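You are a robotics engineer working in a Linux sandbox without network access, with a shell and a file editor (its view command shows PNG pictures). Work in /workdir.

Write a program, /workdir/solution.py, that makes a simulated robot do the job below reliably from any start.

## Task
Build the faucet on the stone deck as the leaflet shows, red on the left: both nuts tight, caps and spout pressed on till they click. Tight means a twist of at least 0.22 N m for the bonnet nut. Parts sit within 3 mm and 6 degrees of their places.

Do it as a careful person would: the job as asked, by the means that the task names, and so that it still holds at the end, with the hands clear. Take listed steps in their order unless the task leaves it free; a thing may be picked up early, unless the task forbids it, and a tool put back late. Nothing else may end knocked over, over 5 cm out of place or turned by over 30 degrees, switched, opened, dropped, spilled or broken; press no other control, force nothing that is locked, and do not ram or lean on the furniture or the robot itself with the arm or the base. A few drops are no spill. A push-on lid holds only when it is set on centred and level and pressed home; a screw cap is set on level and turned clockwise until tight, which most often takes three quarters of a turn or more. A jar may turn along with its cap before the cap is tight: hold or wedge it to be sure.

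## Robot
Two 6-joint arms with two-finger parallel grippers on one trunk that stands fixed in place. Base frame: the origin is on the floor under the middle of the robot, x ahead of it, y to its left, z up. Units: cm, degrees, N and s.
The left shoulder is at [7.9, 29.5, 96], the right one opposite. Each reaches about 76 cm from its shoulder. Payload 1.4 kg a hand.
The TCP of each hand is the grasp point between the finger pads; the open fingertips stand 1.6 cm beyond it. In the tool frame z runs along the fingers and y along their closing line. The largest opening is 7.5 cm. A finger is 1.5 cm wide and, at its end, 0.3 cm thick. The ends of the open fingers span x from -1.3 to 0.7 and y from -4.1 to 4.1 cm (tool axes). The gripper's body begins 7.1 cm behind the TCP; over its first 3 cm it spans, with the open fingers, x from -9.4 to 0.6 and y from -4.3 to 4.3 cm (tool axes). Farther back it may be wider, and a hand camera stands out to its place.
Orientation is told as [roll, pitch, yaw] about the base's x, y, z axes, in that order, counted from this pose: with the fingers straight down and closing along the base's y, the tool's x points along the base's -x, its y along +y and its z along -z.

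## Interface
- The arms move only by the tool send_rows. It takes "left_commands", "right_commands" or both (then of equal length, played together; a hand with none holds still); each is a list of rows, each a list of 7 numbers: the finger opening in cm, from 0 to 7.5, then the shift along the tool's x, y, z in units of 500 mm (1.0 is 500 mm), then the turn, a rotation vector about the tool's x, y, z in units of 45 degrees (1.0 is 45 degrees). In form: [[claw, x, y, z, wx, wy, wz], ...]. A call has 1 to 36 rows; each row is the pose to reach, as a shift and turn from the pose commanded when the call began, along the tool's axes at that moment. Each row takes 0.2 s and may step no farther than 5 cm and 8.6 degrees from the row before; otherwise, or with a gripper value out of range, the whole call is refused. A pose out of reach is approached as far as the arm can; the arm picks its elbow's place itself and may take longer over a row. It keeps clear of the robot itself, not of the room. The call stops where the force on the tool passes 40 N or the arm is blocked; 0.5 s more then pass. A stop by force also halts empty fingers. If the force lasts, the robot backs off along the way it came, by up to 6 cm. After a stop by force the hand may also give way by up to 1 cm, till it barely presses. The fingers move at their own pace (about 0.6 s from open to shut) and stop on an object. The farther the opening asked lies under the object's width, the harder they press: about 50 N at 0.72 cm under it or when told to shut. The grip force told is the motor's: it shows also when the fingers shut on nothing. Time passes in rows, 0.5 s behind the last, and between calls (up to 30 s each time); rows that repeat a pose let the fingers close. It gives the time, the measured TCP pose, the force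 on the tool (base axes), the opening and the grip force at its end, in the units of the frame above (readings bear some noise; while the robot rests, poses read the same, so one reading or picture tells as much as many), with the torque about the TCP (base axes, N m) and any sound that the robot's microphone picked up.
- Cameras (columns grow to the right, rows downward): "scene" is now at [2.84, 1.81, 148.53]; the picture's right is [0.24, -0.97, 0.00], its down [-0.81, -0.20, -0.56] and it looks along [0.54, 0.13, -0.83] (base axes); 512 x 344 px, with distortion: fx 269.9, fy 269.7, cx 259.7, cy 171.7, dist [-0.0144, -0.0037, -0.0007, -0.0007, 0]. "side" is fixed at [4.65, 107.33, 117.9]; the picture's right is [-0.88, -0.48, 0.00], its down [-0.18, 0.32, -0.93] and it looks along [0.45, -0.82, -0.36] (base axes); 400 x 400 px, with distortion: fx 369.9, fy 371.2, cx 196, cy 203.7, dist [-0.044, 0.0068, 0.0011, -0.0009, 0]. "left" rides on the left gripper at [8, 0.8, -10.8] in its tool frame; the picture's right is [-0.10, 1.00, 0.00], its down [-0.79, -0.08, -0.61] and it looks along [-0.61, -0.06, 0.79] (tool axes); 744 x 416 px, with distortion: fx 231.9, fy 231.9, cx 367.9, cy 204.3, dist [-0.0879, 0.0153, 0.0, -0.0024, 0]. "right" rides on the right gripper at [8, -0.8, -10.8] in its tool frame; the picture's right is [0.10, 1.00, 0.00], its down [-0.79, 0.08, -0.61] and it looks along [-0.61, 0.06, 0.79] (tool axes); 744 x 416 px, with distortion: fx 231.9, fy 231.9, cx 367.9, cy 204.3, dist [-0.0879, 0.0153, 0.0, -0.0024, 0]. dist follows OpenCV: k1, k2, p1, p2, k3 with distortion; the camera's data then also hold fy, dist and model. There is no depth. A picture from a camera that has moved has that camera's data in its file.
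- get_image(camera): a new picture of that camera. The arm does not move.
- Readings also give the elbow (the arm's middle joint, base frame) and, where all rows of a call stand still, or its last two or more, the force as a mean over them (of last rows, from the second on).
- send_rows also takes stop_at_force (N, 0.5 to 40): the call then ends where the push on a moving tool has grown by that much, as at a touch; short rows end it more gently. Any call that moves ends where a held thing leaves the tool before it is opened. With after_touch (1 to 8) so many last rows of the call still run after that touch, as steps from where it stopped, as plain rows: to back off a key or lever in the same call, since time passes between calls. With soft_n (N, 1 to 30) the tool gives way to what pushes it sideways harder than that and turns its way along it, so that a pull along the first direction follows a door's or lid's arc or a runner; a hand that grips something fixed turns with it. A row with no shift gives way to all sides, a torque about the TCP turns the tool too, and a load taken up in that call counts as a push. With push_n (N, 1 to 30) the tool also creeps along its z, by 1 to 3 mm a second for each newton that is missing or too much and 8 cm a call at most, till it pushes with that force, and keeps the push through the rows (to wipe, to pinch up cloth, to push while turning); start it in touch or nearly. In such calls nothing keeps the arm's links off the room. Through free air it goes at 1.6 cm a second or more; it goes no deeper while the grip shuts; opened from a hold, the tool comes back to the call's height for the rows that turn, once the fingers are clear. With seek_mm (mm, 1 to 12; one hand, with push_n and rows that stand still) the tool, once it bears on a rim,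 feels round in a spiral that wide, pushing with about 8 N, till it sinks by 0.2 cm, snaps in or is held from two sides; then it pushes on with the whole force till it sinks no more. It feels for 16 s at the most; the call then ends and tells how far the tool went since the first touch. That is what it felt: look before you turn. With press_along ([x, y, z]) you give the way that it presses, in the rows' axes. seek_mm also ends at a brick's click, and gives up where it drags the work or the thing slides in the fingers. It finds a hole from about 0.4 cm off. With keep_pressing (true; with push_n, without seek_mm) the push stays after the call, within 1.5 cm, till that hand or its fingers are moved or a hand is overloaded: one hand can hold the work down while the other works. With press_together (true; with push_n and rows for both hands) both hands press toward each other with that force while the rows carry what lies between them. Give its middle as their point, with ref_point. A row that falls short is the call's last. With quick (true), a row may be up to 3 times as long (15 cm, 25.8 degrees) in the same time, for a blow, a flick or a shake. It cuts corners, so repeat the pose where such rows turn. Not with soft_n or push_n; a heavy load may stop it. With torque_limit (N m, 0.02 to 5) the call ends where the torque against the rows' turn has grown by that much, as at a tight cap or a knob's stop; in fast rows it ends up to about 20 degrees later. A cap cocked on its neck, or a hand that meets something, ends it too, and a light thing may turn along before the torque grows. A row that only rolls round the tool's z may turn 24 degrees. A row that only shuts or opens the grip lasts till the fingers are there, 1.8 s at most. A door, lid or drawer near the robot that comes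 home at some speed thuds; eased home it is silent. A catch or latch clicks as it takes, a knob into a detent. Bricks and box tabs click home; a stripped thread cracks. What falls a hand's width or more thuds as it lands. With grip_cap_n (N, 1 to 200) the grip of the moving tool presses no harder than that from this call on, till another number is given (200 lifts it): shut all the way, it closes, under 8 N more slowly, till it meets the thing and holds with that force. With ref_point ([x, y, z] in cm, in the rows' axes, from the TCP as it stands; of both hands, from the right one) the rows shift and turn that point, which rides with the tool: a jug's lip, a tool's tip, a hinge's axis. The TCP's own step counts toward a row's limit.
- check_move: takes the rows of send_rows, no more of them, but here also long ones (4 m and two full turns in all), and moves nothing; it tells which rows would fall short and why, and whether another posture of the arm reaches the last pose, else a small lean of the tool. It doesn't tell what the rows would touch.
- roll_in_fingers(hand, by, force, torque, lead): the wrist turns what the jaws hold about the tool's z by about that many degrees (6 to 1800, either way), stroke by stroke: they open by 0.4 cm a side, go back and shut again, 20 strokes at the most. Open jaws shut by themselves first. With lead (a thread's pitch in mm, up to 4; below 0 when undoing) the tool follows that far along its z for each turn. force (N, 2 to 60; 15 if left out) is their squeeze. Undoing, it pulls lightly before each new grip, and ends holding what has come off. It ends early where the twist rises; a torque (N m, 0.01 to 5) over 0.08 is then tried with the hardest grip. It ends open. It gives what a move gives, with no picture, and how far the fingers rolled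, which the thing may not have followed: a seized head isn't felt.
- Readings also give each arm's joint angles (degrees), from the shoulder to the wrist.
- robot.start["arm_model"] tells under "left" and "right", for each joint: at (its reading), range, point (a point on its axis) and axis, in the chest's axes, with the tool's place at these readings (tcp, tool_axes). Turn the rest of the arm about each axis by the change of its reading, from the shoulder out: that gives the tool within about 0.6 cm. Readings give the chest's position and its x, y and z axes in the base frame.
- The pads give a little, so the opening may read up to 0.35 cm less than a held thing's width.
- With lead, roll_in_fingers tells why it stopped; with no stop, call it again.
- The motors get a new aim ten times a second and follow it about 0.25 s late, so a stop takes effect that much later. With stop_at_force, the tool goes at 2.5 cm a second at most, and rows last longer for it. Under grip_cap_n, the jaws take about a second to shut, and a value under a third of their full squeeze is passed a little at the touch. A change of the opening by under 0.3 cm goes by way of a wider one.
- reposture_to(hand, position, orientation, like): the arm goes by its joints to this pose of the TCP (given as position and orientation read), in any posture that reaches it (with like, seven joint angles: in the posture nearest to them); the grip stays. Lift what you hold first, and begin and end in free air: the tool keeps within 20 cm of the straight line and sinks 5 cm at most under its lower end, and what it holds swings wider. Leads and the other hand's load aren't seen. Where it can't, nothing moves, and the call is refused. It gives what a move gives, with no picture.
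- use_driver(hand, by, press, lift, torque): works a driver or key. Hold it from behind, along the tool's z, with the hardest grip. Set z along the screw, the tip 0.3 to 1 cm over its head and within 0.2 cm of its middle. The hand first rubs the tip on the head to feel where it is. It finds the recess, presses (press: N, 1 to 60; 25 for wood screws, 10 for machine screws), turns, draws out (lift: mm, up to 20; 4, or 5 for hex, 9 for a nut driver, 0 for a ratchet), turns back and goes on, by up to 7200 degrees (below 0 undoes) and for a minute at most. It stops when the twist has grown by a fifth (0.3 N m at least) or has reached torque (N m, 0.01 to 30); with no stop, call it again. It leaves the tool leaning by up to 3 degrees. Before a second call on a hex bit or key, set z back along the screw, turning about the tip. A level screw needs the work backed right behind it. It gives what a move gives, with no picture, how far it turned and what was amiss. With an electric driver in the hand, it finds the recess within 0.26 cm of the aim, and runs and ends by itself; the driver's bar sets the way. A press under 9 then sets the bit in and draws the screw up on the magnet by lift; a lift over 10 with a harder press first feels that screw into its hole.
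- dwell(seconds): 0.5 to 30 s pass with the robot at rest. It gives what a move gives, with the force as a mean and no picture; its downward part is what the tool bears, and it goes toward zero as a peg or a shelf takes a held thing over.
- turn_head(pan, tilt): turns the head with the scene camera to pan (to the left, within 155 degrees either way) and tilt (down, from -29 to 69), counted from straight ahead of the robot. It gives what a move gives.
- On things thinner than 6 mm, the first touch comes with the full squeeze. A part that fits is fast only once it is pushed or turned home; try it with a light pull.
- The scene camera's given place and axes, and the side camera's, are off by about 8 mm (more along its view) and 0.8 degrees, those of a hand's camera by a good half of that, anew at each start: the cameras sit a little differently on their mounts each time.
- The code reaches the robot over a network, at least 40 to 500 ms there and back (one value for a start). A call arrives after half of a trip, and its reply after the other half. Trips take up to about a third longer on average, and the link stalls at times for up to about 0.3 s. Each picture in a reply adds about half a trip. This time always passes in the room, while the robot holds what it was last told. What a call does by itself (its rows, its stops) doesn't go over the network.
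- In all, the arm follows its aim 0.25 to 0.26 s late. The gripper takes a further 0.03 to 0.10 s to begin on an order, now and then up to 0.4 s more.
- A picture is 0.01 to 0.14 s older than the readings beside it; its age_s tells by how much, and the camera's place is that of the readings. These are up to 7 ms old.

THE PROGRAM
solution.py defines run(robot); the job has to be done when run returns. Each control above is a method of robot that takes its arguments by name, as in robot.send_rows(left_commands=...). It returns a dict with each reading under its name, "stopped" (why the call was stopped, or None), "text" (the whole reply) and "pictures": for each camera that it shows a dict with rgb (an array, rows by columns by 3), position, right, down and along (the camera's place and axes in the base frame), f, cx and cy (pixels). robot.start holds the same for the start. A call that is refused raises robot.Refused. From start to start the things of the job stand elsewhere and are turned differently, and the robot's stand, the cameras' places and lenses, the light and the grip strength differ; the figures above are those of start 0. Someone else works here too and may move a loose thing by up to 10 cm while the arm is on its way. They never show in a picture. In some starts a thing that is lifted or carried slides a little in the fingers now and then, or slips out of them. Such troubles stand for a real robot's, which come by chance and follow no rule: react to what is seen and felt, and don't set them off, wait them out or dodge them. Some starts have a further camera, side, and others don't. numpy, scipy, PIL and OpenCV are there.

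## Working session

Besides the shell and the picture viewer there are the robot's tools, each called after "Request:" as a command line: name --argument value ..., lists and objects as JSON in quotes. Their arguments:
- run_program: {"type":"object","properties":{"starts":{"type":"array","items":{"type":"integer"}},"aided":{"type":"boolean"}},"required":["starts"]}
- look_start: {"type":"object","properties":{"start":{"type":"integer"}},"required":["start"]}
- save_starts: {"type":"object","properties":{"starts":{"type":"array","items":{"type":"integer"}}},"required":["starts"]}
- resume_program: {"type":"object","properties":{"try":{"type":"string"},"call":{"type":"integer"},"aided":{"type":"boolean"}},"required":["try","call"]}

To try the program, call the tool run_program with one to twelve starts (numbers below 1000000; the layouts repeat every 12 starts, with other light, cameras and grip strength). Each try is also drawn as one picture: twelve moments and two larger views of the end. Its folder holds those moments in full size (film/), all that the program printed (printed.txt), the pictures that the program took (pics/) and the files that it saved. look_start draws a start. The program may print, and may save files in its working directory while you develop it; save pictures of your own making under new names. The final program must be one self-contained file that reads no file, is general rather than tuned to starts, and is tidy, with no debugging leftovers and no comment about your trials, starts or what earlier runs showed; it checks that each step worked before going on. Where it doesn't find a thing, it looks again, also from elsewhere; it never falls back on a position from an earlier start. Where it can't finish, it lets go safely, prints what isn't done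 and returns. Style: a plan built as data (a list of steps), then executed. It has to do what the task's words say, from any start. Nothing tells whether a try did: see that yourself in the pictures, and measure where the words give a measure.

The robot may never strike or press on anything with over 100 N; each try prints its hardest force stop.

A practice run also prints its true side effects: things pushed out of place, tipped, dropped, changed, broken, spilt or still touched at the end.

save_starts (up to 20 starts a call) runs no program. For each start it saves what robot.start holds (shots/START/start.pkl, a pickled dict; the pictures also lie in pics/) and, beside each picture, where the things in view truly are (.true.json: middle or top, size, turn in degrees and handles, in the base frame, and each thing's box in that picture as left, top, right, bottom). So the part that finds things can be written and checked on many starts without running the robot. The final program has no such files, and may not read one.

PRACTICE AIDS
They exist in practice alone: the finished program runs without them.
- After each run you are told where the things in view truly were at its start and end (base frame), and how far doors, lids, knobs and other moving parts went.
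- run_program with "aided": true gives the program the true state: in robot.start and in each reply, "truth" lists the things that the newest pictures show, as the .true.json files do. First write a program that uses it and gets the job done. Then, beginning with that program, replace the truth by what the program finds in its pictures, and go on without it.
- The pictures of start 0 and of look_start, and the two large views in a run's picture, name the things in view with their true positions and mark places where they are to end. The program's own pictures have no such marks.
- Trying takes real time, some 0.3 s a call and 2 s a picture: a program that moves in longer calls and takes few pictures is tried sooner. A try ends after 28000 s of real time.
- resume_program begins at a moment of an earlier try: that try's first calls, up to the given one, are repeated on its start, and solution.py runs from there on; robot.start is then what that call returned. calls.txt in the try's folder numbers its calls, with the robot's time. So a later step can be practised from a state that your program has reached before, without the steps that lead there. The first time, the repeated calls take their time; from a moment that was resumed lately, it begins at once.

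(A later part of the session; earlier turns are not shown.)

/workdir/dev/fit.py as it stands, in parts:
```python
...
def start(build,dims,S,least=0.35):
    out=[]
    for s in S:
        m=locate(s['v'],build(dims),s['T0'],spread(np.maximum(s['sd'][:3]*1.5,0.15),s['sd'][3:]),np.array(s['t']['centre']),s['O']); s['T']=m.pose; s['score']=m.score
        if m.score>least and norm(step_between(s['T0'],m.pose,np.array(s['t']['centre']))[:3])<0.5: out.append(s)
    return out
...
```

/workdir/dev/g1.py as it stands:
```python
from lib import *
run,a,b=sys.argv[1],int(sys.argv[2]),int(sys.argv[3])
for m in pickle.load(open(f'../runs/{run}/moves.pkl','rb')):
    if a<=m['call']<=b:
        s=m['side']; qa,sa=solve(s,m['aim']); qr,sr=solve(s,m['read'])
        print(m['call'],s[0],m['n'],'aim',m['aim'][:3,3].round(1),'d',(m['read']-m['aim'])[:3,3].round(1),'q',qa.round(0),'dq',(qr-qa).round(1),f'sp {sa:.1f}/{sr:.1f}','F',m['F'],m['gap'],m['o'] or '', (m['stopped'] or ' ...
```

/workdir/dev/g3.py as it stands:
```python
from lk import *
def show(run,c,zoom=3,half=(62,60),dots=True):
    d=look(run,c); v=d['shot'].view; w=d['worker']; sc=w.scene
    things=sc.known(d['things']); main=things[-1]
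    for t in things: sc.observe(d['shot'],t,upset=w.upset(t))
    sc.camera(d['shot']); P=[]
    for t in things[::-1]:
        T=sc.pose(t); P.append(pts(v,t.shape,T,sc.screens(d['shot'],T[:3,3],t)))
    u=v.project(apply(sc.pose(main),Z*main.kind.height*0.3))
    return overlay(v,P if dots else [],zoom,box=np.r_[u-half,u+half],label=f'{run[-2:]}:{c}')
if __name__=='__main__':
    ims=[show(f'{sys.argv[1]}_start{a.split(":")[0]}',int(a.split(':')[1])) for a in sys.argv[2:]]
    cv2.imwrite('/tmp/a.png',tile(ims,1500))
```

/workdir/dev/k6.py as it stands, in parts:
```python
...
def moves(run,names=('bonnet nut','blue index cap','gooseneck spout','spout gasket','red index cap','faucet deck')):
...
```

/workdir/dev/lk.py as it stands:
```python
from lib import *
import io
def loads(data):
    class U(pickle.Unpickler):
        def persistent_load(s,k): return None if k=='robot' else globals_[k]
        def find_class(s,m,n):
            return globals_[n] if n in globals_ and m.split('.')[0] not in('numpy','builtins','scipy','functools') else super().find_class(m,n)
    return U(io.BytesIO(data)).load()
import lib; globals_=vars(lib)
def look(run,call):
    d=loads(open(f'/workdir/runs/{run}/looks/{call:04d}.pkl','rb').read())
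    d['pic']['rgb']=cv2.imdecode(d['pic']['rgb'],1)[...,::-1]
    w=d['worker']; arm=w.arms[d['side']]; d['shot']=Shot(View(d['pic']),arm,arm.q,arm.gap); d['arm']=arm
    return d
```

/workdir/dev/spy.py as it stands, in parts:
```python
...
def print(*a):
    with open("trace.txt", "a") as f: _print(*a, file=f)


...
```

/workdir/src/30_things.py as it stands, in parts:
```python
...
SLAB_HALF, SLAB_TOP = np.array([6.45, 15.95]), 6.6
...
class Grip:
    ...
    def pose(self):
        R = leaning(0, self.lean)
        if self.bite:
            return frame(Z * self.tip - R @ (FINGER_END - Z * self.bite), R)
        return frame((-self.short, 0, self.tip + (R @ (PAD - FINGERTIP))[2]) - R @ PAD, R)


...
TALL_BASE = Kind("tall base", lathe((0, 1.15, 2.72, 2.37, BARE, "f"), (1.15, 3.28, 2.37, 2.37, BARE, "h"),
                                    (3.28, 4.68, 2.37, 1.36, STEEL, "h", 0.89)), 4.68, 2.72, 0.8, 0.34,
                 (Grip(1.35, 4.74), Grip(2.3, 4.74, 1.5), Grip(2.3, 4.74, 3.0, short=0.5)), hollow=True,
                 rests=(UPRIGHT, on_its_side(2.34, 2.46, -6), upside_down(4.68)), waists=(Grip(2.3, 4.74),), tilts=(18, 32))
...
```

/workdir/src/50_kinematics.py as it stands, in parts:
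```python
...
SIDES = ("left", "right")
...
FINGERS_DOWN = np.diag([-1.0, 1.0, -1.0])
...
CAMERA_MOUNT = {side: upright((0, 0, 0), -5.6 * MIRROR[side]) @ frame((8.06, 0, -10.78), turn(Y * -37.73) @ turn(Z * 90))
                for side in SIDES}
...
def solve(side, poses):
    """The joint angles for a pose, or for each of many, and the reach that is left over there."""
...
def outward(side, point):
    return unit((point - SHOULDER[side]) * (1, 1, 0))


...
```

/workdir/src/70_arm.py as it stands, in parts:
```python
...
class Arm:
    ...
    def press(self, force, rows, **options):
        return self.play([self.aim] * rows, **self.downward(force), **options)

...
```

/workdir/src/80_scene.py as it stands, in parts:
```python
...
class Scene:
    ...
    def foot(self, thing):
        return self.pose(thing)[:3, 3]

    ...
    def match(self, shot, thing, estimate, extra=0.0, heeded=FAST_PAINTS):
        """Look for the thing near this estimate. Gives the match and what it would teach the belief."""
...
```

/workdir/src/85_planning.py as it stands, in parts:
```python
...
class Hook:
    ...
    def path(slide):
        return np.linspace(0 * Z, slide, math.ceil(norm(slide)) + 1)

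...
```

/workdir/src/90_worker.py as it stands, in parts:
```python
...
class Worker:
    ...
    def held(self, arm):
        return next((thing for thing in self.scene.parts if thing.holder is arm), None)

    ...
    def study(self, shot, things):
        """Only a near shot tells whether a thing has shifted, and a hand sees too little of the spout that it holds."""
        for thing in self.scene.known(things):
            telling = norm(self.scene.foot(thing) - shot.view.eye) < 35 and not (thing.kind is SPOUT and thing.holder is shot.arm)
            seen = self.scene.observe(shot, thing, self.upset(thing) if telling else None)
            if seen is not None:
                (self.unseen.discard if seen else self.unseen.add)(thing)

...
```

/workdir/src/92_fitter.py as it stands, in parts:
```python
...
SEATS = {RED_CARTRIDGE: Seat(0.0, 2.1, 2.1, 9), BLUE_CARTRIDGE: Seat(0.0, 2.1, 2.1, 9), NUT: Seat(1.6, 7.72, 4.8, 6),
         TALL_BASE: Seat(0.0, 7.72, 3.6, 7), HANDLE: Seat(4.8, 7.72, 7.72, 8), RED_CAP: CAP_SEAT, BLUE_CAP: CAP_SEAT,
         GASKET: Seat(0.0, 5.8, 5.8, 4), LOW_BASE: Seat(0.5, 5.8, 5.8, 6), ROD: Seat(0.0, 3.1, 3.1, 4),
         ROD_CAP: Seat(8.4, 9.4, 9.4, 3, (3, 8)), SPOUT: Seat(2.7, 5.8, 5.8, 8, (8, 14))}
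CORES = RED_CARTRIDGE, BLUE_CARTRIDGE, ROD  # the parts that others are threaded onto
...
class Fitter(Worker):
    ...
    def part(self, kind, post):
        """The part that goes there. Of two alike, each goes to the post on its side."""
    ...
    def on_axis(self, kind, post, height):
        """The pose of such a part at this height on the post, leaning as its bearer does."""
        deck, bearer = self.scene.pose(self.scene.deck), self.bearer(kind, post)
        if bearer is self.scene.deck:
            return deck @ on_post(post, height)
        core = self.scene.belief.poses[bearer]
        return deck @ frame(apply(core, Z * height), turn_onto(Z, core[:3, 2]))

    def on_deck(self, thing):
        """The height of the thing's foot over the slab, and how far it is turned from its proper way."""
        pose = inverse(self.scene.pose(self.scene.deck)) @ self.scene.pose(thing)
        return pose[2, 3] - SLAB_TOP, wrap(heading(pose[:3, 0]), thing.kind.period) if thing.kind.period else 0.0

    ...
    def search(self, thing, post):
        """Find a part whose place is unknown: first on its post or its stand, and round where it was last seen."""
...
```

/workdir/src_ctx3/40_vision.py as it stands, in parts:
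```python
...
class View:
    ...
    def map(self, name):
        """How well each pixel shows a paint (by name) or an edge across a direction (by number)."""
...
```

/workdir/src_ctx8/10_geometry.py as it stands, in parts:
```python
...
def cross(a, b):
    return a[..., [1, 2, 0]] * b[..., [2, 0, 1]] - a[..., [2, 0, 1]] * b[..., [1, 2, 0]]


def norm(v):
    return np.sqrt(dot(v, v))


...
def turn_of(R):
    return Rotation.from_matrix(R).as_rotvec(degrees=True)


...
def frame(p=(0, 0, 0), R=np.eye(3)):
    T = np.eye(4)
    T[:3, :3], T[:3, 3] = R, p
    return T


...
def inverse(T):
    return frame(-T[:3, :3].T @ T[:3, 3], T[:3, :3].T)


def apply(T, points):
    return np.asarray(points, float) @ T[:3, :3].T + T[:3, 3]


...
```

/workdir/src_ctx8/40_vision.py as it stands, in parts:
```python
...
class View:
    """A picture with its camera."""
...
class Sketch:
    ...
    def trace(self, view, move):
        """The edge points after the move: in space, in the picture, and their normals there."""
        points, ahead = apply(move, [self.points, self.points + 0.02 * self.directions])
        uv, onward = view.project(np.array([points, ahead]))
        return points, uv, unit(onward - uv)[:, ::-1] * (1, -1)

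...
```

```bash
cd /workdir; awk '/STEP 15/,/STEP 17/' runs/024_start38/trace.txt | cut -c1-220 | head -34; echo; awk '/STEP 25/,/searched/' runs/024_start38/trace.txt | cut -c1-220 | head -40
```

```text
STEP 15 fit cross handle hot call 326 t 678.5 cpu 64
  approach cross handle at [40.64 33.45 73.99] left lean 30 tip 0.45 off 11 spare 26.8
    look[330] d:T.81 t:T.87 ch:T.71 err [-0.02 -0.07  0.01] tilt 0/0 yawerr -0
    look[332] ch:T.73 err [-0.02 -0.05  0.01] tilt 0/0 yawerr -0
    crept in 5, miss [-0.07 -0.03  0.  ]
    shut gap 6.7 force 51.7
    look[340] ch:T.74 err [ 0.18  0.05 -0.  ] tilt 0/1 yawerr -0 deckpos [-13.6  17.5] foot -3.0 yaw 17
  insert left lean 30 tip 0.45 off 5 spare 11.5
    look[343] d:T.78 rc:T.73 tb:T.45 ch:T.72 err [ 0.1  -0.04 -0.05] tilt 1/1 yawerr -0 deckpos [-0.7 10.4] foot 11.2 yaw 1
    look[345] d:T.75/.75 tb:T.49 ch:T.70 err [ 0.05 -0.03 -0.05] tilt 2/2 yawerr -0 deckpos [-1.  10.3] foot 8.9 yaw 1
    crept in 3, miss [-0.03 -0.03  0.03]
    look[349] d:T.75/.75 tb:T.51 ch:T.70 err [0.07 0.02 0.04] tilt 2/2 yawerr 0 deckpos [-0.7 10. ] foot 7.8 yaw 0
    crept in 2, miss [ 0.03 -0.03 -0.02]
    press[352] 8  F [-2.   1.2  9.3] gap 6.73 foot [-0.54 10.11  7.57]
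    [353] the left tool went since the first touch: [0.7, -0.12, -0.5]
    press[353] 8 {'seek_mm': 4} F [6.5 0.1 8.1] gap 6.73 foot [0.25 9.9  7.03]
    look[358] d:T.72/.72 tb:T.42 ch:F.08/.08 err [-5.63  2.64  5.99] tilt 180/1 yawerr -18 deckpos [4.7 7.5] foot -0.0 yaw 18
STEP 16 press_home cross handle hot call 358 t 739.7 cpu 66
  approach cross handle at [53.29 26.06 86.49] left lean 36 tip 0.45 off 5 spare 13.7
    look[360] d:T.74/.75 t:T.00 tb:T.40 ch:F.10/.12 err [-5.63  2.64  5.99] tilt 180/1 yawerr -18 deckpos [4.7 7.5] foot -0.0 yaw 18
    look[362] ch:F.09/.11 err [-5.63  2.64  5.99] tilt 180/1 yawerr -18 deckpos [4.7 7.5] foot -0.0 yaw 18
    crept in 5, miss [ 0.04 -0.01  0.06]
    shut gap 0.74 force 51.5
press_home cross handle hot: the fingers missed the cross handle
  searched[370] cross handle: truth [([59.7, 23.5, 81.7], 180), ([36.1, -8.5, 75.5], 3)] (array([65.46, 22.87, 74.04]), '', 'err [ 6.63 -0.49 -6.37] tilt 180/2 yawerr -20')
press_home cross handle hot: the cross handle is out of reach
  searched[374] cross handle: truth [([59.7, 23.5, 81.7], 180), ([36.1, -8.5, 75.5], 3)] (array([58.66, 23.48, 80.3 ]), '', 'err [-0.11 -0.02 -0.18] tilt 180/5 yawerr 0')
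  approach cross handle at [58.66 23.48 80.3 ] left lean 30 tip 1.15 off 25 spare 4.8
    look[380] d:T.70/.72 t:T.91 rc:T.72 tb:T.47 ch:T.62 err [-0.08 -0.03 -0.21] tilt 180/6 yawerr 0
    look[382] ch:T.57 err [-0.08 -0.01 -0.21] tilt 180/6 yawerr 0
    crept in 7, miss [ 0.09 -0.04  0.2 ]
    shut gap 6.73 force 51.0
    look[392] ch:T.57 err [ 0.23  0.21 -0.16] tilt 180/7 yawerr 0 deckpos [4.6 7.4] foot 3.3 yaw 18
  insert left lean 30 tip 1.15 off 4 spare 11.4

STEP 25 fit gasket shank call 506 t 956.6 cpu 88
  approach gasket at [58.39 56.75 75.12] left lean 41 tip -0.45 off -3 spare 7.4
    look[510] t:T.95 eh:T.95 g:T.88 err [-0.08 -0.1   0.04] tilt 0/1
    look[512] g:T.81 err [-0.06 -0.07  0.03] tilt 0/1
    crept in 4, miss [ 0.   -0.04  0.02]
    shut gap 5.4 force 10.8
    look[519] g:T.77 err [ 0.2  -0.05  0.15] tilt 0/1 deckpos [ 4.2 41. ] foot -1.9
  insert left lean 41 tip -0.45 off 9 spare 16.3
    look[523] d:T.83 g:T.79 err [ 0.1  -0.02 -0.07] tilt 0/1 deckpos [-1.  -0.1] foot 9.4
    look[525] d:T.81 g:T.80 err [ 0.16 -0.05 -0.06] tilt 0/1 deckpos [-1.  -0.1] foot 7.3
    crept in 3, miss [-0.02 -0.06  0.02]
    look[529] d:T.83 g:T.78 err [ 0.16  0.04 -0.1 ] tilt 0/1 deckpos [-0.9 -0.2] foot 6.1
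    crept in 2, miss [-0.07 -0.   -0.12]
    press[532] 4  F [-3.3  1.4  7.6] gap 5.29 foot [-0.71  0.17  4.85]
    look[537] d:T.75/.74 g:F.25 err [-0.2   0.   -2.68] tilt 38/1 deckpos [-0.8  0. ] foot 2.9
STEP 26 press_home gasket shank call 537 t 1006.6 cpu 90
  approach gasket at [53.18 15.91 82.95] left lean 36 tip -0.45 off 1 spare 13.7
    look[539] d:T.69/.70 t:T.90 tb:T.43 tb:T.41 ch:T.33/.34 ch:T.29/.29 ric:T.81 bic:T.53 g:F.18 err [-0.2   0.   -2.68] tilt 38/1 deckpos [-0.8  0. ] foot 2.9
    look[541] g:T.46 err [-0.18  0.03  0.67] tilt 38/1 deckpos [-0.8  0. ] foot 2.9
press_home gasket shank: the gasket has moved
  approach gasket at [53.23 15.94 86.29] left lean 36 tip -0.45 off 2 spare 12.5
    look[545] d:T.86 t:T.85 tb:T.41 tb:T.42 ch:T.34/.34 ch:T.30/.30 ric:T.91 bic:T.77 g:F.16 err [-0.18  0.03  0.67] tilt 38/1 deckpos [-0.8  0. ] foot 2.9
    look[547] g:F.26 err [-0.18  0.03  0.67] tilt 38/1 deckpos [-0.8  0. ] foot 2.9
    crept in 5, miss [-0.02  0.02  0.09]
    shut gap 3.29 force 7.3
press_home gasket shank: the fingers missed the gasket
  surveyed, missing: ['gasket']
  off: []
  searched[555] gasket: truth [([54.2, 16.0, 86.0], 42)] NOT FOUND
```

```bash
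cd /workdir; awk '/STEP 15/,/searched/' runs/024_start41/trace.txt | cut -c1-220 | head -44
```

```text
STEP 15 fit cross handle hot call 356 t 721.1 cpu 60
  approach cross handle at [44.51 -1.12 74.48] left lean 45 tip 0.45 off -60 spare 10.0
    look[360] d:F.09/.14 t:T.87 bic:T.72/.68 ch:T.75 err [-0.15 -0.03  0.07] tilt 2/1 yawerr 1
    look[362] ch:T.56 err [-0.16 -0.04  0.07] tilt 2/1 yawerr 0
    crept in 4, miss [ 0.04 -0.07  0.04]
    shut gap 6.72 force 59.3
    look[369] ch:T.32/.35 err [-0.12 -0.01  0.21] tilt 2/1 yawerr -1 deckpos [25.55  6.55] foot -2.7 yaw 21
  insert left lean 45 tip 0.45 off -20 spare 8.4
    look[372] tb:T.42 ch:T.33/.33 err [-0.18  0.07  0.11] tilt 3/3 yawerr -1 deckpos [-1.08 10.46] foot 10.9 yaw 0
    look[374] rc:T.85 tb:T.41 ch:T.33/.33 err [-0.13  0.04  0.16] tilt 3/3 yawerr -2 deckpos [-1.11 10.33] foot 8.8 yaw 1
    crept in 5, miss [-0.09 -0.04  0.07]
    look[380] rc:T.92 tb:T.39 ch:T.32/.33 err [-0.09  0.08  0.14] tilt 3/3 yawerr -2 deckpos [-1.26 10.59] foot 7.6 yaw 1
    crept in 4, miss [-0.16 -0.03 -0.07]
    press[385] 8  F [1.9 0.4 9.5] gap 6.72 foot [-1.32 11.14  7.62]
    [386] the left tool went since the first touch: [-0.58, -0.07, -0.88] | stopped in row 5 (left hand): it sank and bears again, or is held from two sides; the commanded pose is now the measured one
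    press[386] 8 {'seek_mm': 4} F [-1.5  0.3  3.2] gap 6.72 foot [-0.96 10.84  6.87]
    look[391] tb:T.41 ch:T.12/.33 err [-0.12  0.19 -4.82] tilt 22/1 yawerr -14 deckpos [-0.99 10.51] foot 5.9 yaw -1
STEP 16 press_home cross handle hot call 391 t 787.9 cpu 63
STEP 17 square cross handle hot call 391 t 787.9 cpu 63
  approach cross handle at [61.11 20.06 82.9 ] left lean 45 tip 0.45 off -35 spare 7.6
    look[393] t:T.88 rc:T.40 tb:T.37 ch:T.42/.10 err [ 0.46  0.09 -4.74] tilt 21/2 yawerr 4 deckpos [-0.78  9.94] foot 5.7 yaw -19
    look[395] ch:F.11/.10 err [3.66 1.89 2.16] tilt 14/2 yawerr -30 deckpos [2.38 8.07] foot -0.8 yaw 15
    crept in 4, miss [ 0.02 -0.06  0.17]
    shut gap 4.54 force 58.9
square cross handle hot: the fingers missed the cross handle
  searched[402] cross handle: truth [([37.9, 60.1, 75.5], 0), ([56.2, 18.5, 81.7], 0)] (array([57.24, 18.08, 80.45]), '', 'err [-0.05  0.01 -0.09] tilt 0/0 yawerr -0')
```

```bash
cd /workdir; cat > dev/q3.py <<'EOF'
import re,sys,glob,collections,numpy as np
rows=collections.defaultdict(list)
for f in sorted(glob.glob('/workdir/runs/02[1-9]_start*/trace.txt')+glob.glob('/workdir/runs/0[3-9]?_start*/trace.txt')):
    if len(sys.argv)>1 and f.split('/')[3][:3]<sys.argv[1]: continue
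    step=None; cur=None
    for l in open(f):
        m=re.match(r'STEP \d+ (\w+) (.*) (hot|cold|shank|guide)',l)
        if m: step=m.group(2); cur=None
        if l.startswith('  insert'):
            cur=dict(run=f.split('/')[3].replace('_start','/'),lean=l.split()[3],side=l.split()[1][0],spare=l.split('spare')[1].split()[0],p=[],pre=None); rows[step.replace('red ','').replace('blue ','')].append(cur)
        elif l.startswith('  approach'): cur=None
        elif cur is not None and 'press[' in l and 'foot [' in l:
            cur['p'].append(('s' if 'seek' in l else '')+l.split('foot [')[1].strip(' ]\n').split()[-1])
for k,v in rows.items():
    if k=='spout': continue
    print(k,len(v),'first press:',' '.join(sorted((c['p'][0] for c in v if c['p']),key=float)))
    print('   seeks:','; '.join(f"{c['run']} {c['side']}{c['lean']} sp{c['spare']} {' '.join(c['p'][:3])}" for c in v if any('s' in p for p in c['p'])))
EOF
python3 dev/q3.py
```

```text
cartridge 30 first press: -0.45 -0.45 -0.41 -0.4 -0.34 -0.3 -0.27 -0.26 -0.24 -0.23 -0.2 -0.19 -0.16 -0.13 -0.13 -0.12 -0.1 -0.1 -0.09 -0.08 -0.06 -0.04 -0.01 0. 0.11 0.16 1.26 1.92 1.94 1.99
   seeks: 021/11 l30 sp10.8 1.99 s-0.1; 021/8 l30 sp12.8 1.94 s-0.1; 024/38 l36 sp9.9 1.92 s0.06
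bonnet nut 32 first press: 1.23 1.4 1.42 1.46 1.49 1.49 1.52 1.53 1.54 1.55 1.56 1.56 1.57 1.57 1.83 1.83 1.86 1.88 1.96 2.94 3.11 3.14 3.16 3.23 3.25 3.25 3.36 3.41 3.43 3.44
   seeks: 
tall base 28 first press: -0.23 -0.1 -0.1 -0.1 -0.09 -0.09 -0.09 -0.07 -0.07 -0.06 -0.06 -0.06 -0.05 -0.05 -0.04 -0.02 0.04 0.04 0.83 1.05 1.07 1.08 1.08 1.09 1.17 1.24 2.42 2.71
   seeks: 
cross handle 29 first press: 4.61 4.63 4.65 4.65 4.66 4.67 4.67 4.68 4.68 4.69 4.69 4.7 4.71 4.71 4.71 4.71 4.73 4.73 4.74 4.74 4.76 4.76 4.76 4.78 4.95 5.33 5.71 7.57 7.62
   seeks: 024/38 l30 sp11.5 7.57 s7.03; 024/41 l45 sp8.4 7.62 s6.87
index cap 30 first press: 6.74 6.81 6.84 6.84 6.88 6.88 6.89 6.89 6.89 6.92 6.92 6.92 6.93 6.93 6.94 6.95 6.95 6.98 6.99 6.99 6.99 7.01 7.01 7.06 7.45 7.46 7.46 7.71 7.83
   seeks: 021/1 l45 sp9.6 7.71 s7.08 6.91; 021/1 l36 sp6.9 7.83 s7.1 6.71; 021/1 l49 sp8.0 7.46 s6.96 6.77; 021/11 l36 sp11.7 7.45 s6.96 6.98; 024/41 l49 sp10.7 7.46 s6.56
gasket 18 first press: 0.19 0.25 0.33 0.36 0.38 0.41 0.42 0.42 0.44 0.45 0.45 0.46 0.48 0.52 0.61 4.85 5.28 5.37
   seeks: 021/11 l49 sp18.0 5.37 s0.34
low base 21 first press: -0.07 0.3 0.35 0.36 0.37 0.38 0.39 0.4 0.41 0.41 0.41 0.42 0.45 0.46 0.46 0.48 0.49 3.17 5.31 5.33 5.45
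   seeks: 021/11 l49 sp17.8 5.33 s4.74; 022/11 l52 sp19.3 5.45 s5.27
lift rod 17 first press: -0.18 -0.18 -0.16 -0.13 -0.13 -0.11 -0.09 -0.07 -0. 0.09 0.31 0.59 1.66 2.55 2.76 3.13 3.49
   seeks: 021/11 l60 sp16.6 2.76 s0.01; 021/8 l60 sp17.7 3.49 s0.6; 024/40 l60 sp17.3 3.13 s0.26
white rod cap 16 first press: 8.13 8.22 8.32 8.32 8.34 8.36 8.37 8.37 8.39 8.39 8.4 8.4 8.41 8.44 8.45 8.46
   seeks: 
```

```bash
cd /workdir/dev; cat > q4.py <<'EOF'
from lk import *
import re
out=[]
for d in sorted(glob.glob('/workdir/runs/02[14]_start*')):
    run=os.path.basename(d); lines=open(d+'/trace.txt').read().split('\n'); moves={m['call']:m for m in pickle.load(open(d+'/moves.pkl','rb'))}
    step=None; ins=False
    for l in lines:
        m=re.match(r'STEP \d+ (\w+) (.*) (hot|cold|shank|guide)',l)
        if m: step=m.group(2)
        if l.startswith('  insert'): ins=l; looks=[]
        elif ins and l.startswith('    look['): looks.append((int(re.search(r'\[(\d+)',l).group(1)),l))
        elif ins and l.startswith('    press[') and 'foot [' in l:
            n=int(re.search(r'\[(\d+)',l).group(1)); h=float(l.split('foot [')[1].strip(' ]').split()[-1]); c,ll=looks[-1]
            if c-1 in moves and n-1 in moves and step not in('spout','bonnet nut','tall base'):
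                a,b=moves[c-1],moves[n-1]; s=a['side']; o=outward(s,a['read'][:3,3]); t=cross(Z,o); dd=(b['read']-a['read'])[:3,3]; dp=(moves[n]['read']-b['read'])[:3,3]
                kind=next(k for k in SEATS if k.name==step); seat=SEATS[kind]
                stuck=h>max(seat.mouth-1.2,seat.height+0.3)
                e=re.search(r'err \[(.*?)\]',ll); e=np.array(e.group(1).split(),float) if e else 0*Z
                out.append((norm(dd[:2]),stuck,f"{run[1:3]}/{run[9:]} {step[-10:]} corr r{dd@o:.2f} t{dd@t:.2f} err r{e@o:.2f} t{e@t:.2f} slide r{dp@o:.2f} t{dp@t:.2f} h{h}",e@o,dd@o))
            ins=False
out.sort()
for lo,hi in ((0,.06),(.06,.12),(.12,.2),(.2,.3),(.3,9)):
    v=[o for o in out if lo<=o[0]<hi]; print(lo,hi,len(v),sum(o[1] for o in v))
for o in out:
    if o[1]: print(o[2])
print('mean radial err ok',np.mean([o[3] for o in out if not o[1]]),np.std([o[3] for o in out if not o[1]]),'corr',np.mean([o[4] for o in out]))
EOF
python3 q4.py
```

```text
0 0.06 34 5
0.06 0.12 68 6
0.12 0.2 31 4
0.2 0.3 6 2
0.3 9 4 2
24/41 oss handle corr r0.03 t-0.00 err r-0.10 t0.06 slide r0.56 t-0.09 h7.62
21/11 low base corr r0.03 t0.02 err r-0.07 t0.02 slide r0.07 t0.17 h5.33
21/14  cartridge corr r0.02 t-0.03 err r-0.03 t0.02 slide r0.33 t-0.00 h1.26
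24/38 oss handle corr r-0.03 t0.04 err r0.07 t0.03 slide r0.39 t-0.01 h7.57
24/38  cartridge corr r0.04 t0.03 err r0.22 t0.03 slide r-0.08 t0.02 h1.92
21/8 lift rod corr r0.00 t-0.06 err r-0.24 t0.03 slide r0.01 t-0.02 h3.49
21/11 gasket corr r0.05 t-0.05 err r-0.07 t0.01 slide r-0.02 t0.16 h5.37
24/38 gasket corr r0.07 t0.03 err r0.14 t0.08 slide r0.16 t0.21 h4.85
21/8  cartridge corr r0.06 t0.05 err r-0.06 t0.11 slide r0.06 t0.01 h1.94
21/11 lift rod corr r0.09 t-0.02 err r0.06 t0.10 slide r0.23 t0.01 h2.76
21/11  index cap corr r0.06 t0.09 err r0.01 t0.07 slide r0.13 t0.12 h7.45
21/8 gasket corr r-0.07 t0.11 err r-0.08 t0.03 slide r0.12 t0.04 h5.28
21/1  index cap corr r0.02 t-0.14 err r0.08 t-0.02 slide r0.16 t-0.09 h7.46
21/1 lift rod corr r0.08 t-0.12 err r-0.07 t0.06 slide r0.13 t0.02 h2.55
24/40 lift rod corr r0.02 t-0.15 err r-0.11 t0.03 slide r0.07 t-0.08 h3.13
21/1  index cap corr r-0.24 t0.15 err r-0.34 t0.53 slide r0.15 t0.02 h7.71
21/1  index cap corr r0.29 t-0.08 err r0.02 t-0.07 slide r0.16 t0.05 h7.83
24/41  index cap corr r-0.29 t-0.06 err r0.59 t-0.06 slide r0.09 t0.07 h7.46
21/11  cartridge corr r-0.29 t-0.10 err r0.13 t-0.03 slide r-0.09 t-0.04 h1.99
mean radial err ok 0.13061779007523977 0.14086162534632596 corr -0.006845336773450378
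```

```bash
cd /workdir/dev; cat n4.py; cat > q5.py <<'EOF'
from lk import *
run=sys.argv[1]; kind=globals()[sys.argv[2]]; post=sys.argv[3]
for c in map(int,sys.argv[4:]):
    d=look(run,c); w=d['worker']; sc=w.scene; th=w.part(kind,post)
    def rep():
        B=inverse(sc.pose(sc.deck)); h=w.on_deck(th)[0]
        return f"foot {apply(B,sc.foot(th))-Z*SLAB_TOP} axis {(B@w.on_axis(kind,post,h))[:2,3]} tilt {(B@sc.pose(th))[:2,2]*57} core tilt {(B@w.on_axis(kind,post,h))[:2,2]*57}"
    print(c,'before',rep()); w.study(d['shot'],d['things']); print('    after ',rep())
    print('    truth',[(t['name'],t['centre'],t['tilt']) for t in d['truth'] if norm(np.array(t['centre'][:2])-sc.foot(th)[:2])<3 or 'deck' in t['name']])
EOF
python3 q5.py 024_start38 HANDLE hot 343 345 349; python3 q5.py 024_start41 HANDLE hot 372 374 380; python3 g1.py 024_start38 344 353 | cut -c1-170
```

```text
from g3 import *
ims=[show(f'{sys.argv[1]}_start{a.split(":")[0]}',int(a.split(':')[1]),zoom=3,half=(110,105)) for a in sys.argv[2:]]
cv2.imwrite('/tmp/a.png',tile(ims,1400))
343 before foot [-0.64 10.21 11.18] axis [-0.89 10.13] tilt [ 0.13 -0.11] core tilt [ 0.45 -0.14]
    after  foot [-0.61 10.36 11.27] axis [-0.91 10.13] tilt [ 0.39 -0.26] core tilt [ 0.36 -0.12]
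    truth [('faucet deck', [55.0, 16.0, 80.2], 0), ('red cartridge', [54.1, 26.2, 84.5], 0), ('tall handle base', [54.1, 26.2, 82.9], 0), ('cross handle', [54.3, 26.4, 93.0], 1), ('bonnet nut', [54.0, 26.2, 82.7], 0)]
345 before foot [-0.96 10.22  9.03] axis [-0.92 10.13] tilt [ 1.18 -0.32] core tilt [ 0.36 -0.12]
    after  foot [-0.97 10.28  9.06] axis [-0.92 10.14] tilt [ 1.31 -0.43] core tilt [ 0.33 -0.12]
    truth [('faucet deck', [55.0, 16.0, 80.2], 0), ('red cartridge', [54.1, 26.2, 84.5], 0), ('tall handle base', [54.1, 26.2, 82.9], 0), ('cross handle', [54.0, 26.3, 90.8], 2), ('bonnet nut', [54.0, 26.2, 82.7], 0)]
349 before foot [-0.62 10.05  7.95] axis [-0.93 10.14] tilt [ 1.2  -0.41] core tilt [ 0.33 -0.12]
    after  foot [-0.65 10.03  7.95] axis [-0.93 10.14] tilt [ 1.16 -0.47] core tilt [ 0.32 -0.12]
    truth [('faucet deck', [55.0, 16.0, 80.2], 0), ('red cartridge', [54.1, 26.2, 84.5], 0), ('tall handle base', [54.1, 26.2, 82.9], 0), ('cross handle', [54.3, 26.0, 89.6], 2), ('bonnet nut', [54.0, 26.2, 82.7], 0)]
372 before foot [-1.03 10.16 11.06] axis [-1.2  10.56] tilt [-1.05  2.26] core tilt [-0.93  1.67]
    after  foot [-1.03 10.23 11.13] axis [-1.2  10.56] tilt [-0.82  2.38] core tilt [-0.9   1.66]
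    truth [('faucet deck', [50.5, 24.7, 80.2], 0), ('red cartridge', [59.8, 20.5, 84.5], 0), ('tall handle base', [59.9, 20.5, 82.9], 0), ('cross handle', [60.1, 20.4, 92.7], 3), ('bonnet nut', [59.8, 20.5, 82.7], 0)]
374 before foot [-1.   10.08  9.04] axis [-1.16 10.49] tilt [-1.14  2.59] core tilt [-0.9   1.66]
    after  foot [-1.06 10.15  9.17] axis [-1.14 10.48] tilt [-0.96  2.46] core tilt [-0.72  1.5 ]
    truth [('faucet deck', [50.5, 24.7, 80.2], 0), ('red cartridge', [59.8, 20.5, 84.5], 0), ('tall handle base', [59.9, 20.5, 82.9], 0), ('cross handle', [60.0, 20.5, 90.7], 3), ('bonnet nut', [59.8, 20.5, 82.7], 0)]
380 before foot [-1.26 10.4   7.98] axis [-1.13 10.45] tilt [-0.94  2.33] core tilt [-0.72  1.5 ]
    after  foot [-1.27 10.42  7.95] axis [-1.11 10.44] tilt [-0.84  2.37] core tilt [-0.59  1.44]
    truth [('faucet deck', [50.5, 24.7, 80.2], 0), ('red cartridge', [59.8, 20.5, 84.5], 0), ('tall handle base', [59.9, 20.5, 82.9], 0), ('cross handle', [60.3, 20.5, 89.5], 3), ('bonnet nut', [59.8, 20.5, 82.7], 0)]
344 l 10 aim [54.1 25.8 92. ] d [-0.3  0.2  0. ] q [ 5. 30. 84. 36. 92.  5.] dq [-0.1  0.1 -0.5  1.2  0.4  0.4] sp 9.3/9.2 F [0.8 0.3 2.9] 6.7  
346 l 2 aim [54.2 25.7 91.5] d [-0.3  0.1  0.1] q [ 5. 30. 84. 36. 92.  5.] dq [-0.1 -0.  -0.5  1.4  0.3  0.2] sp 9.4/9.3 F [0.9 1.1 1.2] 6.7  
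347 l 2 aim [54.5 25.7 91. ] d [-0.4  0.1 -0. ] q [ 5. 31. 84. 35. 92.  5.] dq [-0.  -0.2  0.   1.   0.3  0.2] sp 9.3/9.3 F [ 0.8 -0.9  1.1] 6.7  
348 l 2 aim [54.6 25.7 90.9] d [-0.4  0.2 -0.1] q [ 5. 31. 84. 35. 92.  5.] dq [-0.1 -0.3  0.3  0.6  0.3  0.2] sp 9.3/9.4 F [-6.4  1.1 -0.6] 6.7  
350 l 2 aim [54.3 25.8 90.9] d [-0.3  0.1 -0.3] q [ 5. 30. 85. 34. 92.  5.] dq [-0.   0.3 -0.1  0.7  0.3  0.1] sp 9.6/9.6 F [ 8.4 -1.   0.7] 6.7  
351 l 2 aim [54.5 25.7 91. ] d [-0.3  0.2 -0.2] q [ 5. 31. 84. 35. 92.  5.] dq [-0.1 -0.1  0.6  0.1  0.3 -0. ] sp 9.3/9.5 F [-5.   0.3 -2.2] 6.7  
352 l 16 aim [54.5 25.7 91. ] d [ 0.1  0.1 -0.6] q [ 5. 31. 84. 35. 92.  5.] dq [-0.1  0.1  1.4 -1.9  0.3 -0.1] sp 9.3/9.7 F [-2.   1.2  9.3] 6.73 {'push_n': 8, 'press_al
353 l 5 aim [54.6 25.8 90.4] d [ 0.6 -0.2 -0.5] q [ 5. 31. 85. 34. 92.  5.] dq [  0.9  -3.    8.1 -11.2   2.2   0.1] sp 9.5/11.7 F [6.5 0.1 8.1] 6.73 {'push_n': 8, 'press
```

```bash
cd /workdir/dev; cat > q6.py <<'EOF'
from lk import *
out=[]; tilts=[]
for d in sorted(glob.glob('/workdir/runs/024_start*')):
    run=os.path.basename(d); moves={m['call']:m for m in pickle.load(open(d+'/moves.pkl','rb'))}
    for f in sorted(glob.glob(d+'/looks/*.pkl')):
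        c=int(os.path.basename(f)[:4])
        if c-1 not in moves: continue
        L=loads(open(f,'rb').read()); w=L['worker']; arm=w.arms[L['side']]; m=moves[c-1]
        if m['side']!=L['side']: continue
        dd=(arm.read-m['read'])[:3,3]; o=outward(arm.side,arm.read[:3,3]); q0,sp=solve(arm.side,m['read']); qa=solve(arm.side,m['aim'])[0]
        out.append((m['n'],sp,dd@o,dd@cross(Z,o),dd[2],*(arm.q-q0),L['pic'].get('age_s',0),int(run[9:]),c))
        for t in L['truth'] or []:
            if t['centre'][2]>84 and t['centre'][2]<85.5 and ('cartridge' in t['name'] or t['name']=='lift rod') and not w.held(arm) in [p for p in w.scene.parts if p.kind in CORES]:
                nuts=[p for p in w.scene.parts if p.kind is TALL_BASE and p.holder]
                tilts.append((t['name'][-4:],bool(nuts),t['tilt']))
A=np.array(out); pickle.dump(A,open('/tmp/drift.pkl','wb'))
for lo,hi in ((1,3),(3,6),(6,12),(12,40)):
    B=A[(A[:,0]>=lo)&(A[:,0]<hi)]; r=norm(B[:,2:4]); print(lo,hi,len(B),'lat pct50/80/95/99',np.percentile(r,[50,80,95,99]),'z',np.percentile(abs(B[:,4]),[50,80,95,99]),'dq95',np.percentile(abs(B[:,5:11]),95,axis=0))
B=A[A[:,0]<=3]; print(B[np.argsort(-norm(B[:,2:4]))[:14]])
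import collections; print(sorted(collections.Counter(tilts).items()))
EOF
python3 q6.py
```

```text
1 3 78 lat pct50/80/95/99 [0.1  0.15 0.34 0.37] z [0.03 0.06 0.09 0.15] dq95 [0.18 0.71 1.03 0.31 0.16 0.21]
3 6 101 lat pct50/80/95/99 [0.12 0.24 0.32 0.36] z [0.03 0.06 0.1  0.12] dq95 [0.21 0.64 0.88 0.28 0.2  0.27]
6 12 418 lat pct50/80/95/99 [0.12 0.23 0.34 0.38] z [0.03 0.05 0.13 0.23] dq95 [0.21 0.71 1.1  0.48 0.18 0.23]
12 40 214 lat pct50/80/95/99 [0.11 0.21 0.31 0.35] z [0.03 0.08 0.19 0.24] dq95 [0.2  0.79 1.18 0.44 0.19 0.25]
[[  2.     8.65   0.35  -0.14  -0.09   0.17   0.8   -1.11   0.24   0.1    0.11   0.04  38.    70.  ]
 [  2.    16.5    0.36  -0.08   0.13   0.08   0.5   -1.01   0.38   0.02   0.03   0.04  38.   809.  ]
 [  2.    10.68   0.34  -0.09   0.01   0.12   0.72  -1.13   0.39   0.1    0.1    0.04  38.   314.  ]
 [  3.    11.23   0.32  -0.14   0.07   0.17   0.62  -1.07   0.39   0.09   0.07   0.03  38.   857.  ]
 [  2.     9.13   0.33  -0.1   -0.04   0.12   0.75  -1.09   0.31   0.08   0.1    0.02  38.   498.  ]
 [  2.    12.78   0.31  -0.12  -0.02   0.14   0.56  -0.7   -0.02   0.02   0.1    0.04  38.   103.  ]
 [  3.    13.73   0.3   -0.14  -0.05   0.19   0.64  -0.83   0.18   0.13   0.17   0.03  38.   114.  ]
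 [  2.     5.87   0.32   0.05  -0.05  -0.07   0.76  -1.13   0.25  -0.03  -0.12   0.03  38.   434.  ]
 [  2.     8.67   0.31  -0.09  -0.08   0.11   0.71  -0.94   0.17   0.04   0.03   0.05  38.   776.  ]
 [  2.    10.2    0.3   -0.11  -0.08   0.15   0.66  -0.8    0.08   0.06   0.07   0.03  38.   402.  ]
 [  2.    13.88   0.32  -0.07  -0.06   0.11   0.67  -0.88   0.19   0.12   0.09   0.02  38.   529.  ]
 [  3.    13.4    0.31  -0.08  -0.02   0.1    0.62  -0.86   0.19   0.07   0.02   0.02  38.   537.  ]
 [  3.     5.6    0.31  -0.04  -0.03   0.04   0.71  -0.93   0.12  -0.03  -0.02   0.02  38.   941.  ]
 [  3.    10.48   0.29  -0.11  -0.08   0.13   0.68  -0.83   0.15   0.03   0.11   0.02  38.   545.  ]]
[((' rod', True, 0), 137), (('idge', False, 0), 288), (('idge', True, 0), 1072)]
```

```bash
cd /workdir/dev; cat > q7.py <<'EOF'
from lk import *
for d in sorted(glob.glob('/workdir/runs/024_start*')):
    run=os.path.basename(d); moves={m['call']:m for m in pickle.load(open(d+'/moves.pkl','rb'))}; out={'left':[],'right':[]}
    for f in sorted(glob.glob(d+'/looks/*.pkl'))[::2]:
        c=int(os.path.basename(f)[:4])
        if c-1 not in moves: continue
        L=loads(open(f,'rb').read()); w=L['worker']; arm=w.arms[L['side']]; m=moves[c-1]
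        if m['side']!=L['side']: continue
        D=inverse(m['read'])@arm.read; out[arm.side].append(np.r_[D[:3,3],turn_of(D[:3,:3])])
    for s,v in out.items():
        if v: print(run,s[0],len(v),np.mean(v,0),np.std(v,0))
for n in range(0,6):
    st=pickle.load(open(f'/workdir/shots/{n}/start.pkl','rb'))
    for side in SIDES:
        v=View(st['pictures'][side]); R=Rotation.from_euler("xyz", st[side+"_orientation"], degrees=True).as_matrix()@FINGERS_DOWN
        D=inverse(frame(st[side+'_position'],R))@v.pose@inverse(CAMERA_MOUNT[side]); print(n,side[0],D[:3,3],turn_of(D[:3,:3]),st['chest position'],np.array(st['chest axes'])[0])
EOF
python3 q7.py
```

```text
024_start36 l 59 [-0.01  0.08 -0.01 -0.    0.02  0.08] [0.06 0.03 0.03 0.05 0.06 0.03]
024_start36 r 3 [-0.01  0.02 -0.04 -0.07 -0.    0.06] [0.04 0.02 0.02 0.04 0.06 0.01]
024_start37 l 22 [ 0.03 -0.05 -0.07  0.04 -0.04 -0.07] [0.06 0.04 0.03 0.05 0.08 0.03]
024_start37 r 2 [-0.   -0.04 -0.02  0.06  0.02 -0.05] [0.02 0.03 0.03 0.02 0.03 0.01]
024_start38 l 95 [-0.19 -0.1   0.22  0.02 -0.06  0.01] [0.04 0.03 0.03 0.04 0.06 0.04]
024_start38 r 17 [-0.06 -0.05  0.01  0.02 -0.09  0.01] [0.03 0.01 0.02 0.04 0.05 0.03]
024_start39 l 60 [ 0.01  0.06 -0.05  0.04 -0.07 -0.03] [0.04 0.04 0.04 0.05 0.07 0.04]
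024_start39 r 5 [-0.04  0.02 -0.04  0.04 -0.08 -0.04] [0.04 0.02 0.01 0.03 0.08 0.05]
024_start40 l 60 [-0.03  0.1  -0.   -0.07 -0.03  0.06] [0.07 0.03 0.04 0.05 0.08 0.04]
024_start40 r 7 [-0.01  0.05 -0.05 -0.05 -0.04  0.08] [0.02 0.02 0.01 0.04 0.02 0.04]
024_start41 l 73 [ 0.01  0.09 -0.02  0.04 -0.01  0.01] [0.06 0.05 0.05 0.04 0.05 0.03]
024_start41 r 4 [ 0.01  0.03 -0.06  0.05  0.04  0.02] [0.03 0.03 0.04 0.04 0.04 0.03]
0 l [ 0.04 -0.02 -0.01] [-0.04 -0.08  0.01] [-0.0, -0.0, 96.0] [ 1. -0.  0.]
0 r [-0.07 -0.05 -0.03] [-0.04 -0.11  0.01] [-0.0, -0.0, 96.0] [ 1. -0.  0.]
1 l [-0.05  0.12  0.03] [-0.    0.01  0.04] [-0.02, -0.0, 95.99] [ 1. -0.  0.]
1 r [0.06 0.01 0.01] [-0.04  0.07  0.04] [-0.02, -0.0, 95.99] [ 1. -0.  0.]
2 l [ 0.01  0.03 -0.02] [-0.06 -0.01  0.  ] [0.01, 0.01, 96.0] [ 1. -0.  0.]
2 r [-0.01 -0.05  0.01] [ 0.04 -0.03  0.08] [0.01, 0.01, 96.0] [ 1. -0.  0.]
3 l [-0.1   0.07 -0.02] [-0.02  0.04 -0.1 ] [0.02, 0.01, 96.01] [1. 0. 0.]
3 r [-0.04  0.09  0.  ] [-0.08  0.05 -0.04] [0.02, 0.01, 96.01] [1. 0. 0.]
4 l [-0.02 -0.08  0.01] [-0.   -0.06  0.01] [0.0, -0.01, 96.0] [1. 0. 0.]
4 r [-0.07 -0.03  0.  ] [-0.05 -0.01  0.03] [0.0, -0.01, 96.0] [1. 0. 0.]
5 l [-0.03  0.09 -0.  ] [-0.07  0.01 -0.03] [-0.0, -0.0, 95.99] [ 1. -0.  0.]
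5 r [-0.01  0.02 -0.03] [-0.02 -0.1  -0.03] [-0.0, -0.0, 95.99] [ 1. -0.  0.]
```

```bash
cd /workdir/dev; cat > q7.py <<'EOF'
from lk import *
for d in sorted(glob.glob('/workdir/runs/024_start*'))[1:]+sorted(glob.glob('/workdir/runs/021_start*'))[:4]:
    run=os.path.basename(d); moves={m['call']:m for m in pickle.load(open(d+'/moves.pkl','rb'))}; out={'left':[],'right':[]}
    for f in sorted(glob.glob(d+'/looks/*.pkl')):
        c=int(os.path.basename(f)[:4])
        if c-1 not in moves: continue
        L=loads(open(f,'rb').read()); w=L['worker']; arm=w.arms[L['side']]; m=moves[c-1]
        if m['side']!=L['side']: continue
        D=inverse(m['read'])@arm.read; B=(arm.read-m['read'])[:3,3]; out[arm.side].append(np.r_[D[:3,3],B,arm.q-solve(arm.side,m['read'])[0],c,arm.read[:3,3]])
    for s,v in out.items():
        if len(v)>8:
            v=np.array(v); print(run,s[0],len(v),'tool',v[:,:3].mean(0),v[:,:3].std(0),'base',v[:,3:6].mean(0),v[:,3:6].std(0))
            if '38' in run and s=='left': print(v[::9][:,[0,1,2,3,4,5,12,13,14,15]])
EOF
python3 q7.py; ls ../runs/024_start38/ ../runs/024_start38/pics | head -20; head -c 1200 ../runs/024_start38/calls.txt
```

```text
024_start37 l 42 tool [ 0.03 -0.05 -0.07] [0.06 0.05 0.03] base [-0.1  -0.04  0.03] [0.03 0.03 0.04]
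024_start38 l 179 tool [-0.2  -0.11  0.22] [0.04 0.03 0.03] base [ 0.23 -0.12 -0.08] [0.06 0.13 0.08]
[[ -0.16  -0.08   0.2    0.2    0.01  -0.17   3.    38.59  45.18  97.89]
 [ -0.19  -0.12   0.2    0.25  -0.15  -0.07  47.    54.08  25.79  91.44]
 [ -0.19  -0.09   0.21   0.29   0.01  -0.04  85.    54.09  46.22  78.96]
 [ -0.17  -0.05   0.21   0.26   0.08  -0.05 208.    53.9    5.44  86.55]
 [ -0.24  -0.11   0.26   0.18  -0.33   0.   297.    45.93 -10.75  80.16]
 [ -0.2   -0.1    0.23   0.29  -0.1   -0.1  343.    54.47  26.04  94.12]
 [ -0.18  -0.1    0.23   0.27  -0.1   -0.13 378.    59.25  30.9   94.3 ]
 [ -0.31  -0.12   0.29   0.14  -0.41  -0.05 416.    35.75  -9.5   79.26]
 [ -0.15  -0.11   0.22   0.24  -0.11  -0.1  458.    54.49  25.82  94.1 ]
 [ -0.21  -0.13   0.24   0.25  -0.24  -0.04 498.    54.26   5.22  90.98]
 [ -0.21  -0.11   0.2    0.25  -0.18  -0.03 539.    54.32  15.58  88.96]
 [ -0.13  -0.1    0.19   0.23  -0.03  -0.11 577.    54.76  47.56  98.31]
 [ -0.21  -0.12   0.21   0.25  -0.14  -0.13 615.    51.16  25.83  98.13]
 [ -0.19  -0.12   0.24   0.21  -0.15  -0.21 663.    47.98  23.5   93.92]
 [ -0.26  -0.11   0.24   0.11  -0.27  -0.23 701.    29.48   6.23  97.66]
 [ -0.18  -0.05   0.18   0.19   0.17   0.02 741.    44.61  81.02  79.9 ]
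 [ -0.21  -0.14   0.22   0.27  -0.18  -0.08 776.    54.48  15.26  89.06]
 [ -0.24  -0.13   0.23   0.25  -0.25   0.04 822.    34.32 -24.74  82.1 ]
 [ -0.2   -0.1    0.23   0.29  -0.12  -0.04 911.    54.08  15.23 103.33]
 [ -0.2   -0.11   0.2    0.28  -0.13  -0.03 956.    53.48  15.67 101.74]]
024_start38 r 45 tool [-0.07 -0.05 -0.  ] [0.03 0.02 0.02] base [ 0.06 -0.04  0.03] [0.02 0.02 0.03]
024_start39 l 117 tool [ 0.    0.06 -0.05] [0.04 0.04 0.04] base [-0.05  0.07  0.03] [0.03 0.03 0.03]
024_start39 r 12 tool [-0.02  0.02 -0.04] [0.03 0.04 0.02] base [-0.04 -0.    0.04] [0.03 0.02 0.03]
024_start40 l 116 tool [-0.03  0.11 -0.01] [0.06 0.03 0.04] base [0.03 0.13 0.02] [0.02 0.02 0.02]
024_start40 r 18 tool [-0.01  0.05 -0.05] [0.03 0.03 0.02] base [-0.04  0.04  0.04] [0.02 0.02 0.03]
024_start41 l 145 tool [ 0.    0.09 -0.01] [0.05 0.04 0.05] base [-0.03  0.11  0.01] [0.03 0.03 0.02]
021_start1 l 165 tool [-0.02  0.11  0.01] [0.05 0.03 0.05] base [0.03 0.12 0.01] [0.03 0.02 0.03]
021_start1 r 28 tool [ 0.    0.04 -0.03] [0.03 0.03 0.02] base [-0.04  0.04  0.02] [0.02 0.02 0.02]
021_start11 l 223 tool [-0.02 -0.07 -0.01] [0.04 0.03 0.03] base [ 0.01 -0.07  0.02] [0.03 0.02 0.02]
021_start11 r 38 tool [-0.07 -0.03  0.02] [0.05 0.02 0.02] base [ 0.07 -0.01  0.04] [0.04 0.02 0.04]
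021_start14 l 173 tool [-0.06  0.06  0.  ] [0.05 0.03 0.03] base [0.06 0.08 0.02] [0.03 0.03 0.03]
021_start14 r 81 tool [-0.02  0.02 -0.02] [0.03 0.02 0.02] base [-0.    0.03  0.02] [0.02 0.02 0.02]
021_start17 l 135 tool [-0.07 -0.1   0.03] [0.05 0.04 0.04] base [ 0.07 -0.12  0.01] [0.02 0.02 0.02]
021_start17 r 12 tool [-0.07 -0.02  0.04] [0.03 0.03 0.04] base [0.09 0.01 0.02] [0.02 0.03 0.02]
../runs/024_start38/:
calls.txt
film
film.png
looks
moves.pkl
pics
printed.txt
solution.py
state_0.pkl
state_1.pkl
state_10.pkl
state_11.pkl
state_12.pkl
state_13.pkl
state_14.pkl
state_15.pkl
state_16.pkl
state_17.pkl
state_18.pkl
1 4.6 s send_rows
2 7.1 s send_rows
3 7.2 s get_image
4 10.8 s send_rows
5 10.9 s get_image
6 13.9 s send_rows
7 14.0 s get_image
8 18.8 s send_rows
9 21.9 s send_rows
10 22.0 s get_image
11 25.6 s send_rows
12 25.7 s get_image
13 28.9 s send_rows
14 29.0 s get_image
15 34.6 s send_rows
16 35.7 s turn_head
17 35.8 s get_image
18 71.3 s send_rows
19 71.4 s get_image
20 74.4 s send_rows
21 74.5 s get_image
22 75.7 s send_rows
23 76.8 s send_rows
24 77.8 s send_rows
25 78.8 s send_rows
26 79.9 s send_rows
27 80.9 s send_rows
28 83.3 s send_rows
29 83.5 s get_image
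30 86.8 s send_rows
31 90.6 s send_rows
32 90.7 s get_image
33 93.2 s send_rows
34 93.3 s get_image
35 94.6 s send_rows
36 95.6 s send_rows
37 96.6 s send_rows
38 96.8 s get_image
39 98.0 s send_rows
40 99.1 s send_rows
41 100.1 s send_rows
42 103.4 s send_rows
43 104.2 s reposture_to
44 105.6 s send_rows
45 107.3 s send_rows
46 109.6 s send_rows
47 109.7 s get_image
48 111.8 s send_rows
49 114.4 s send_rows
50 116.3 s send_rows
51 116.4 s get_image
52 118.7 s send_rows
53 118.8 s get_image
54 120.0 s send_rows
55 121.0 s send_rows
56 122.0 s send_rows
57 123.1 s send_rows
58 124.1 s send_rows
59 125.1 s send_rows
60 127.2 s
```

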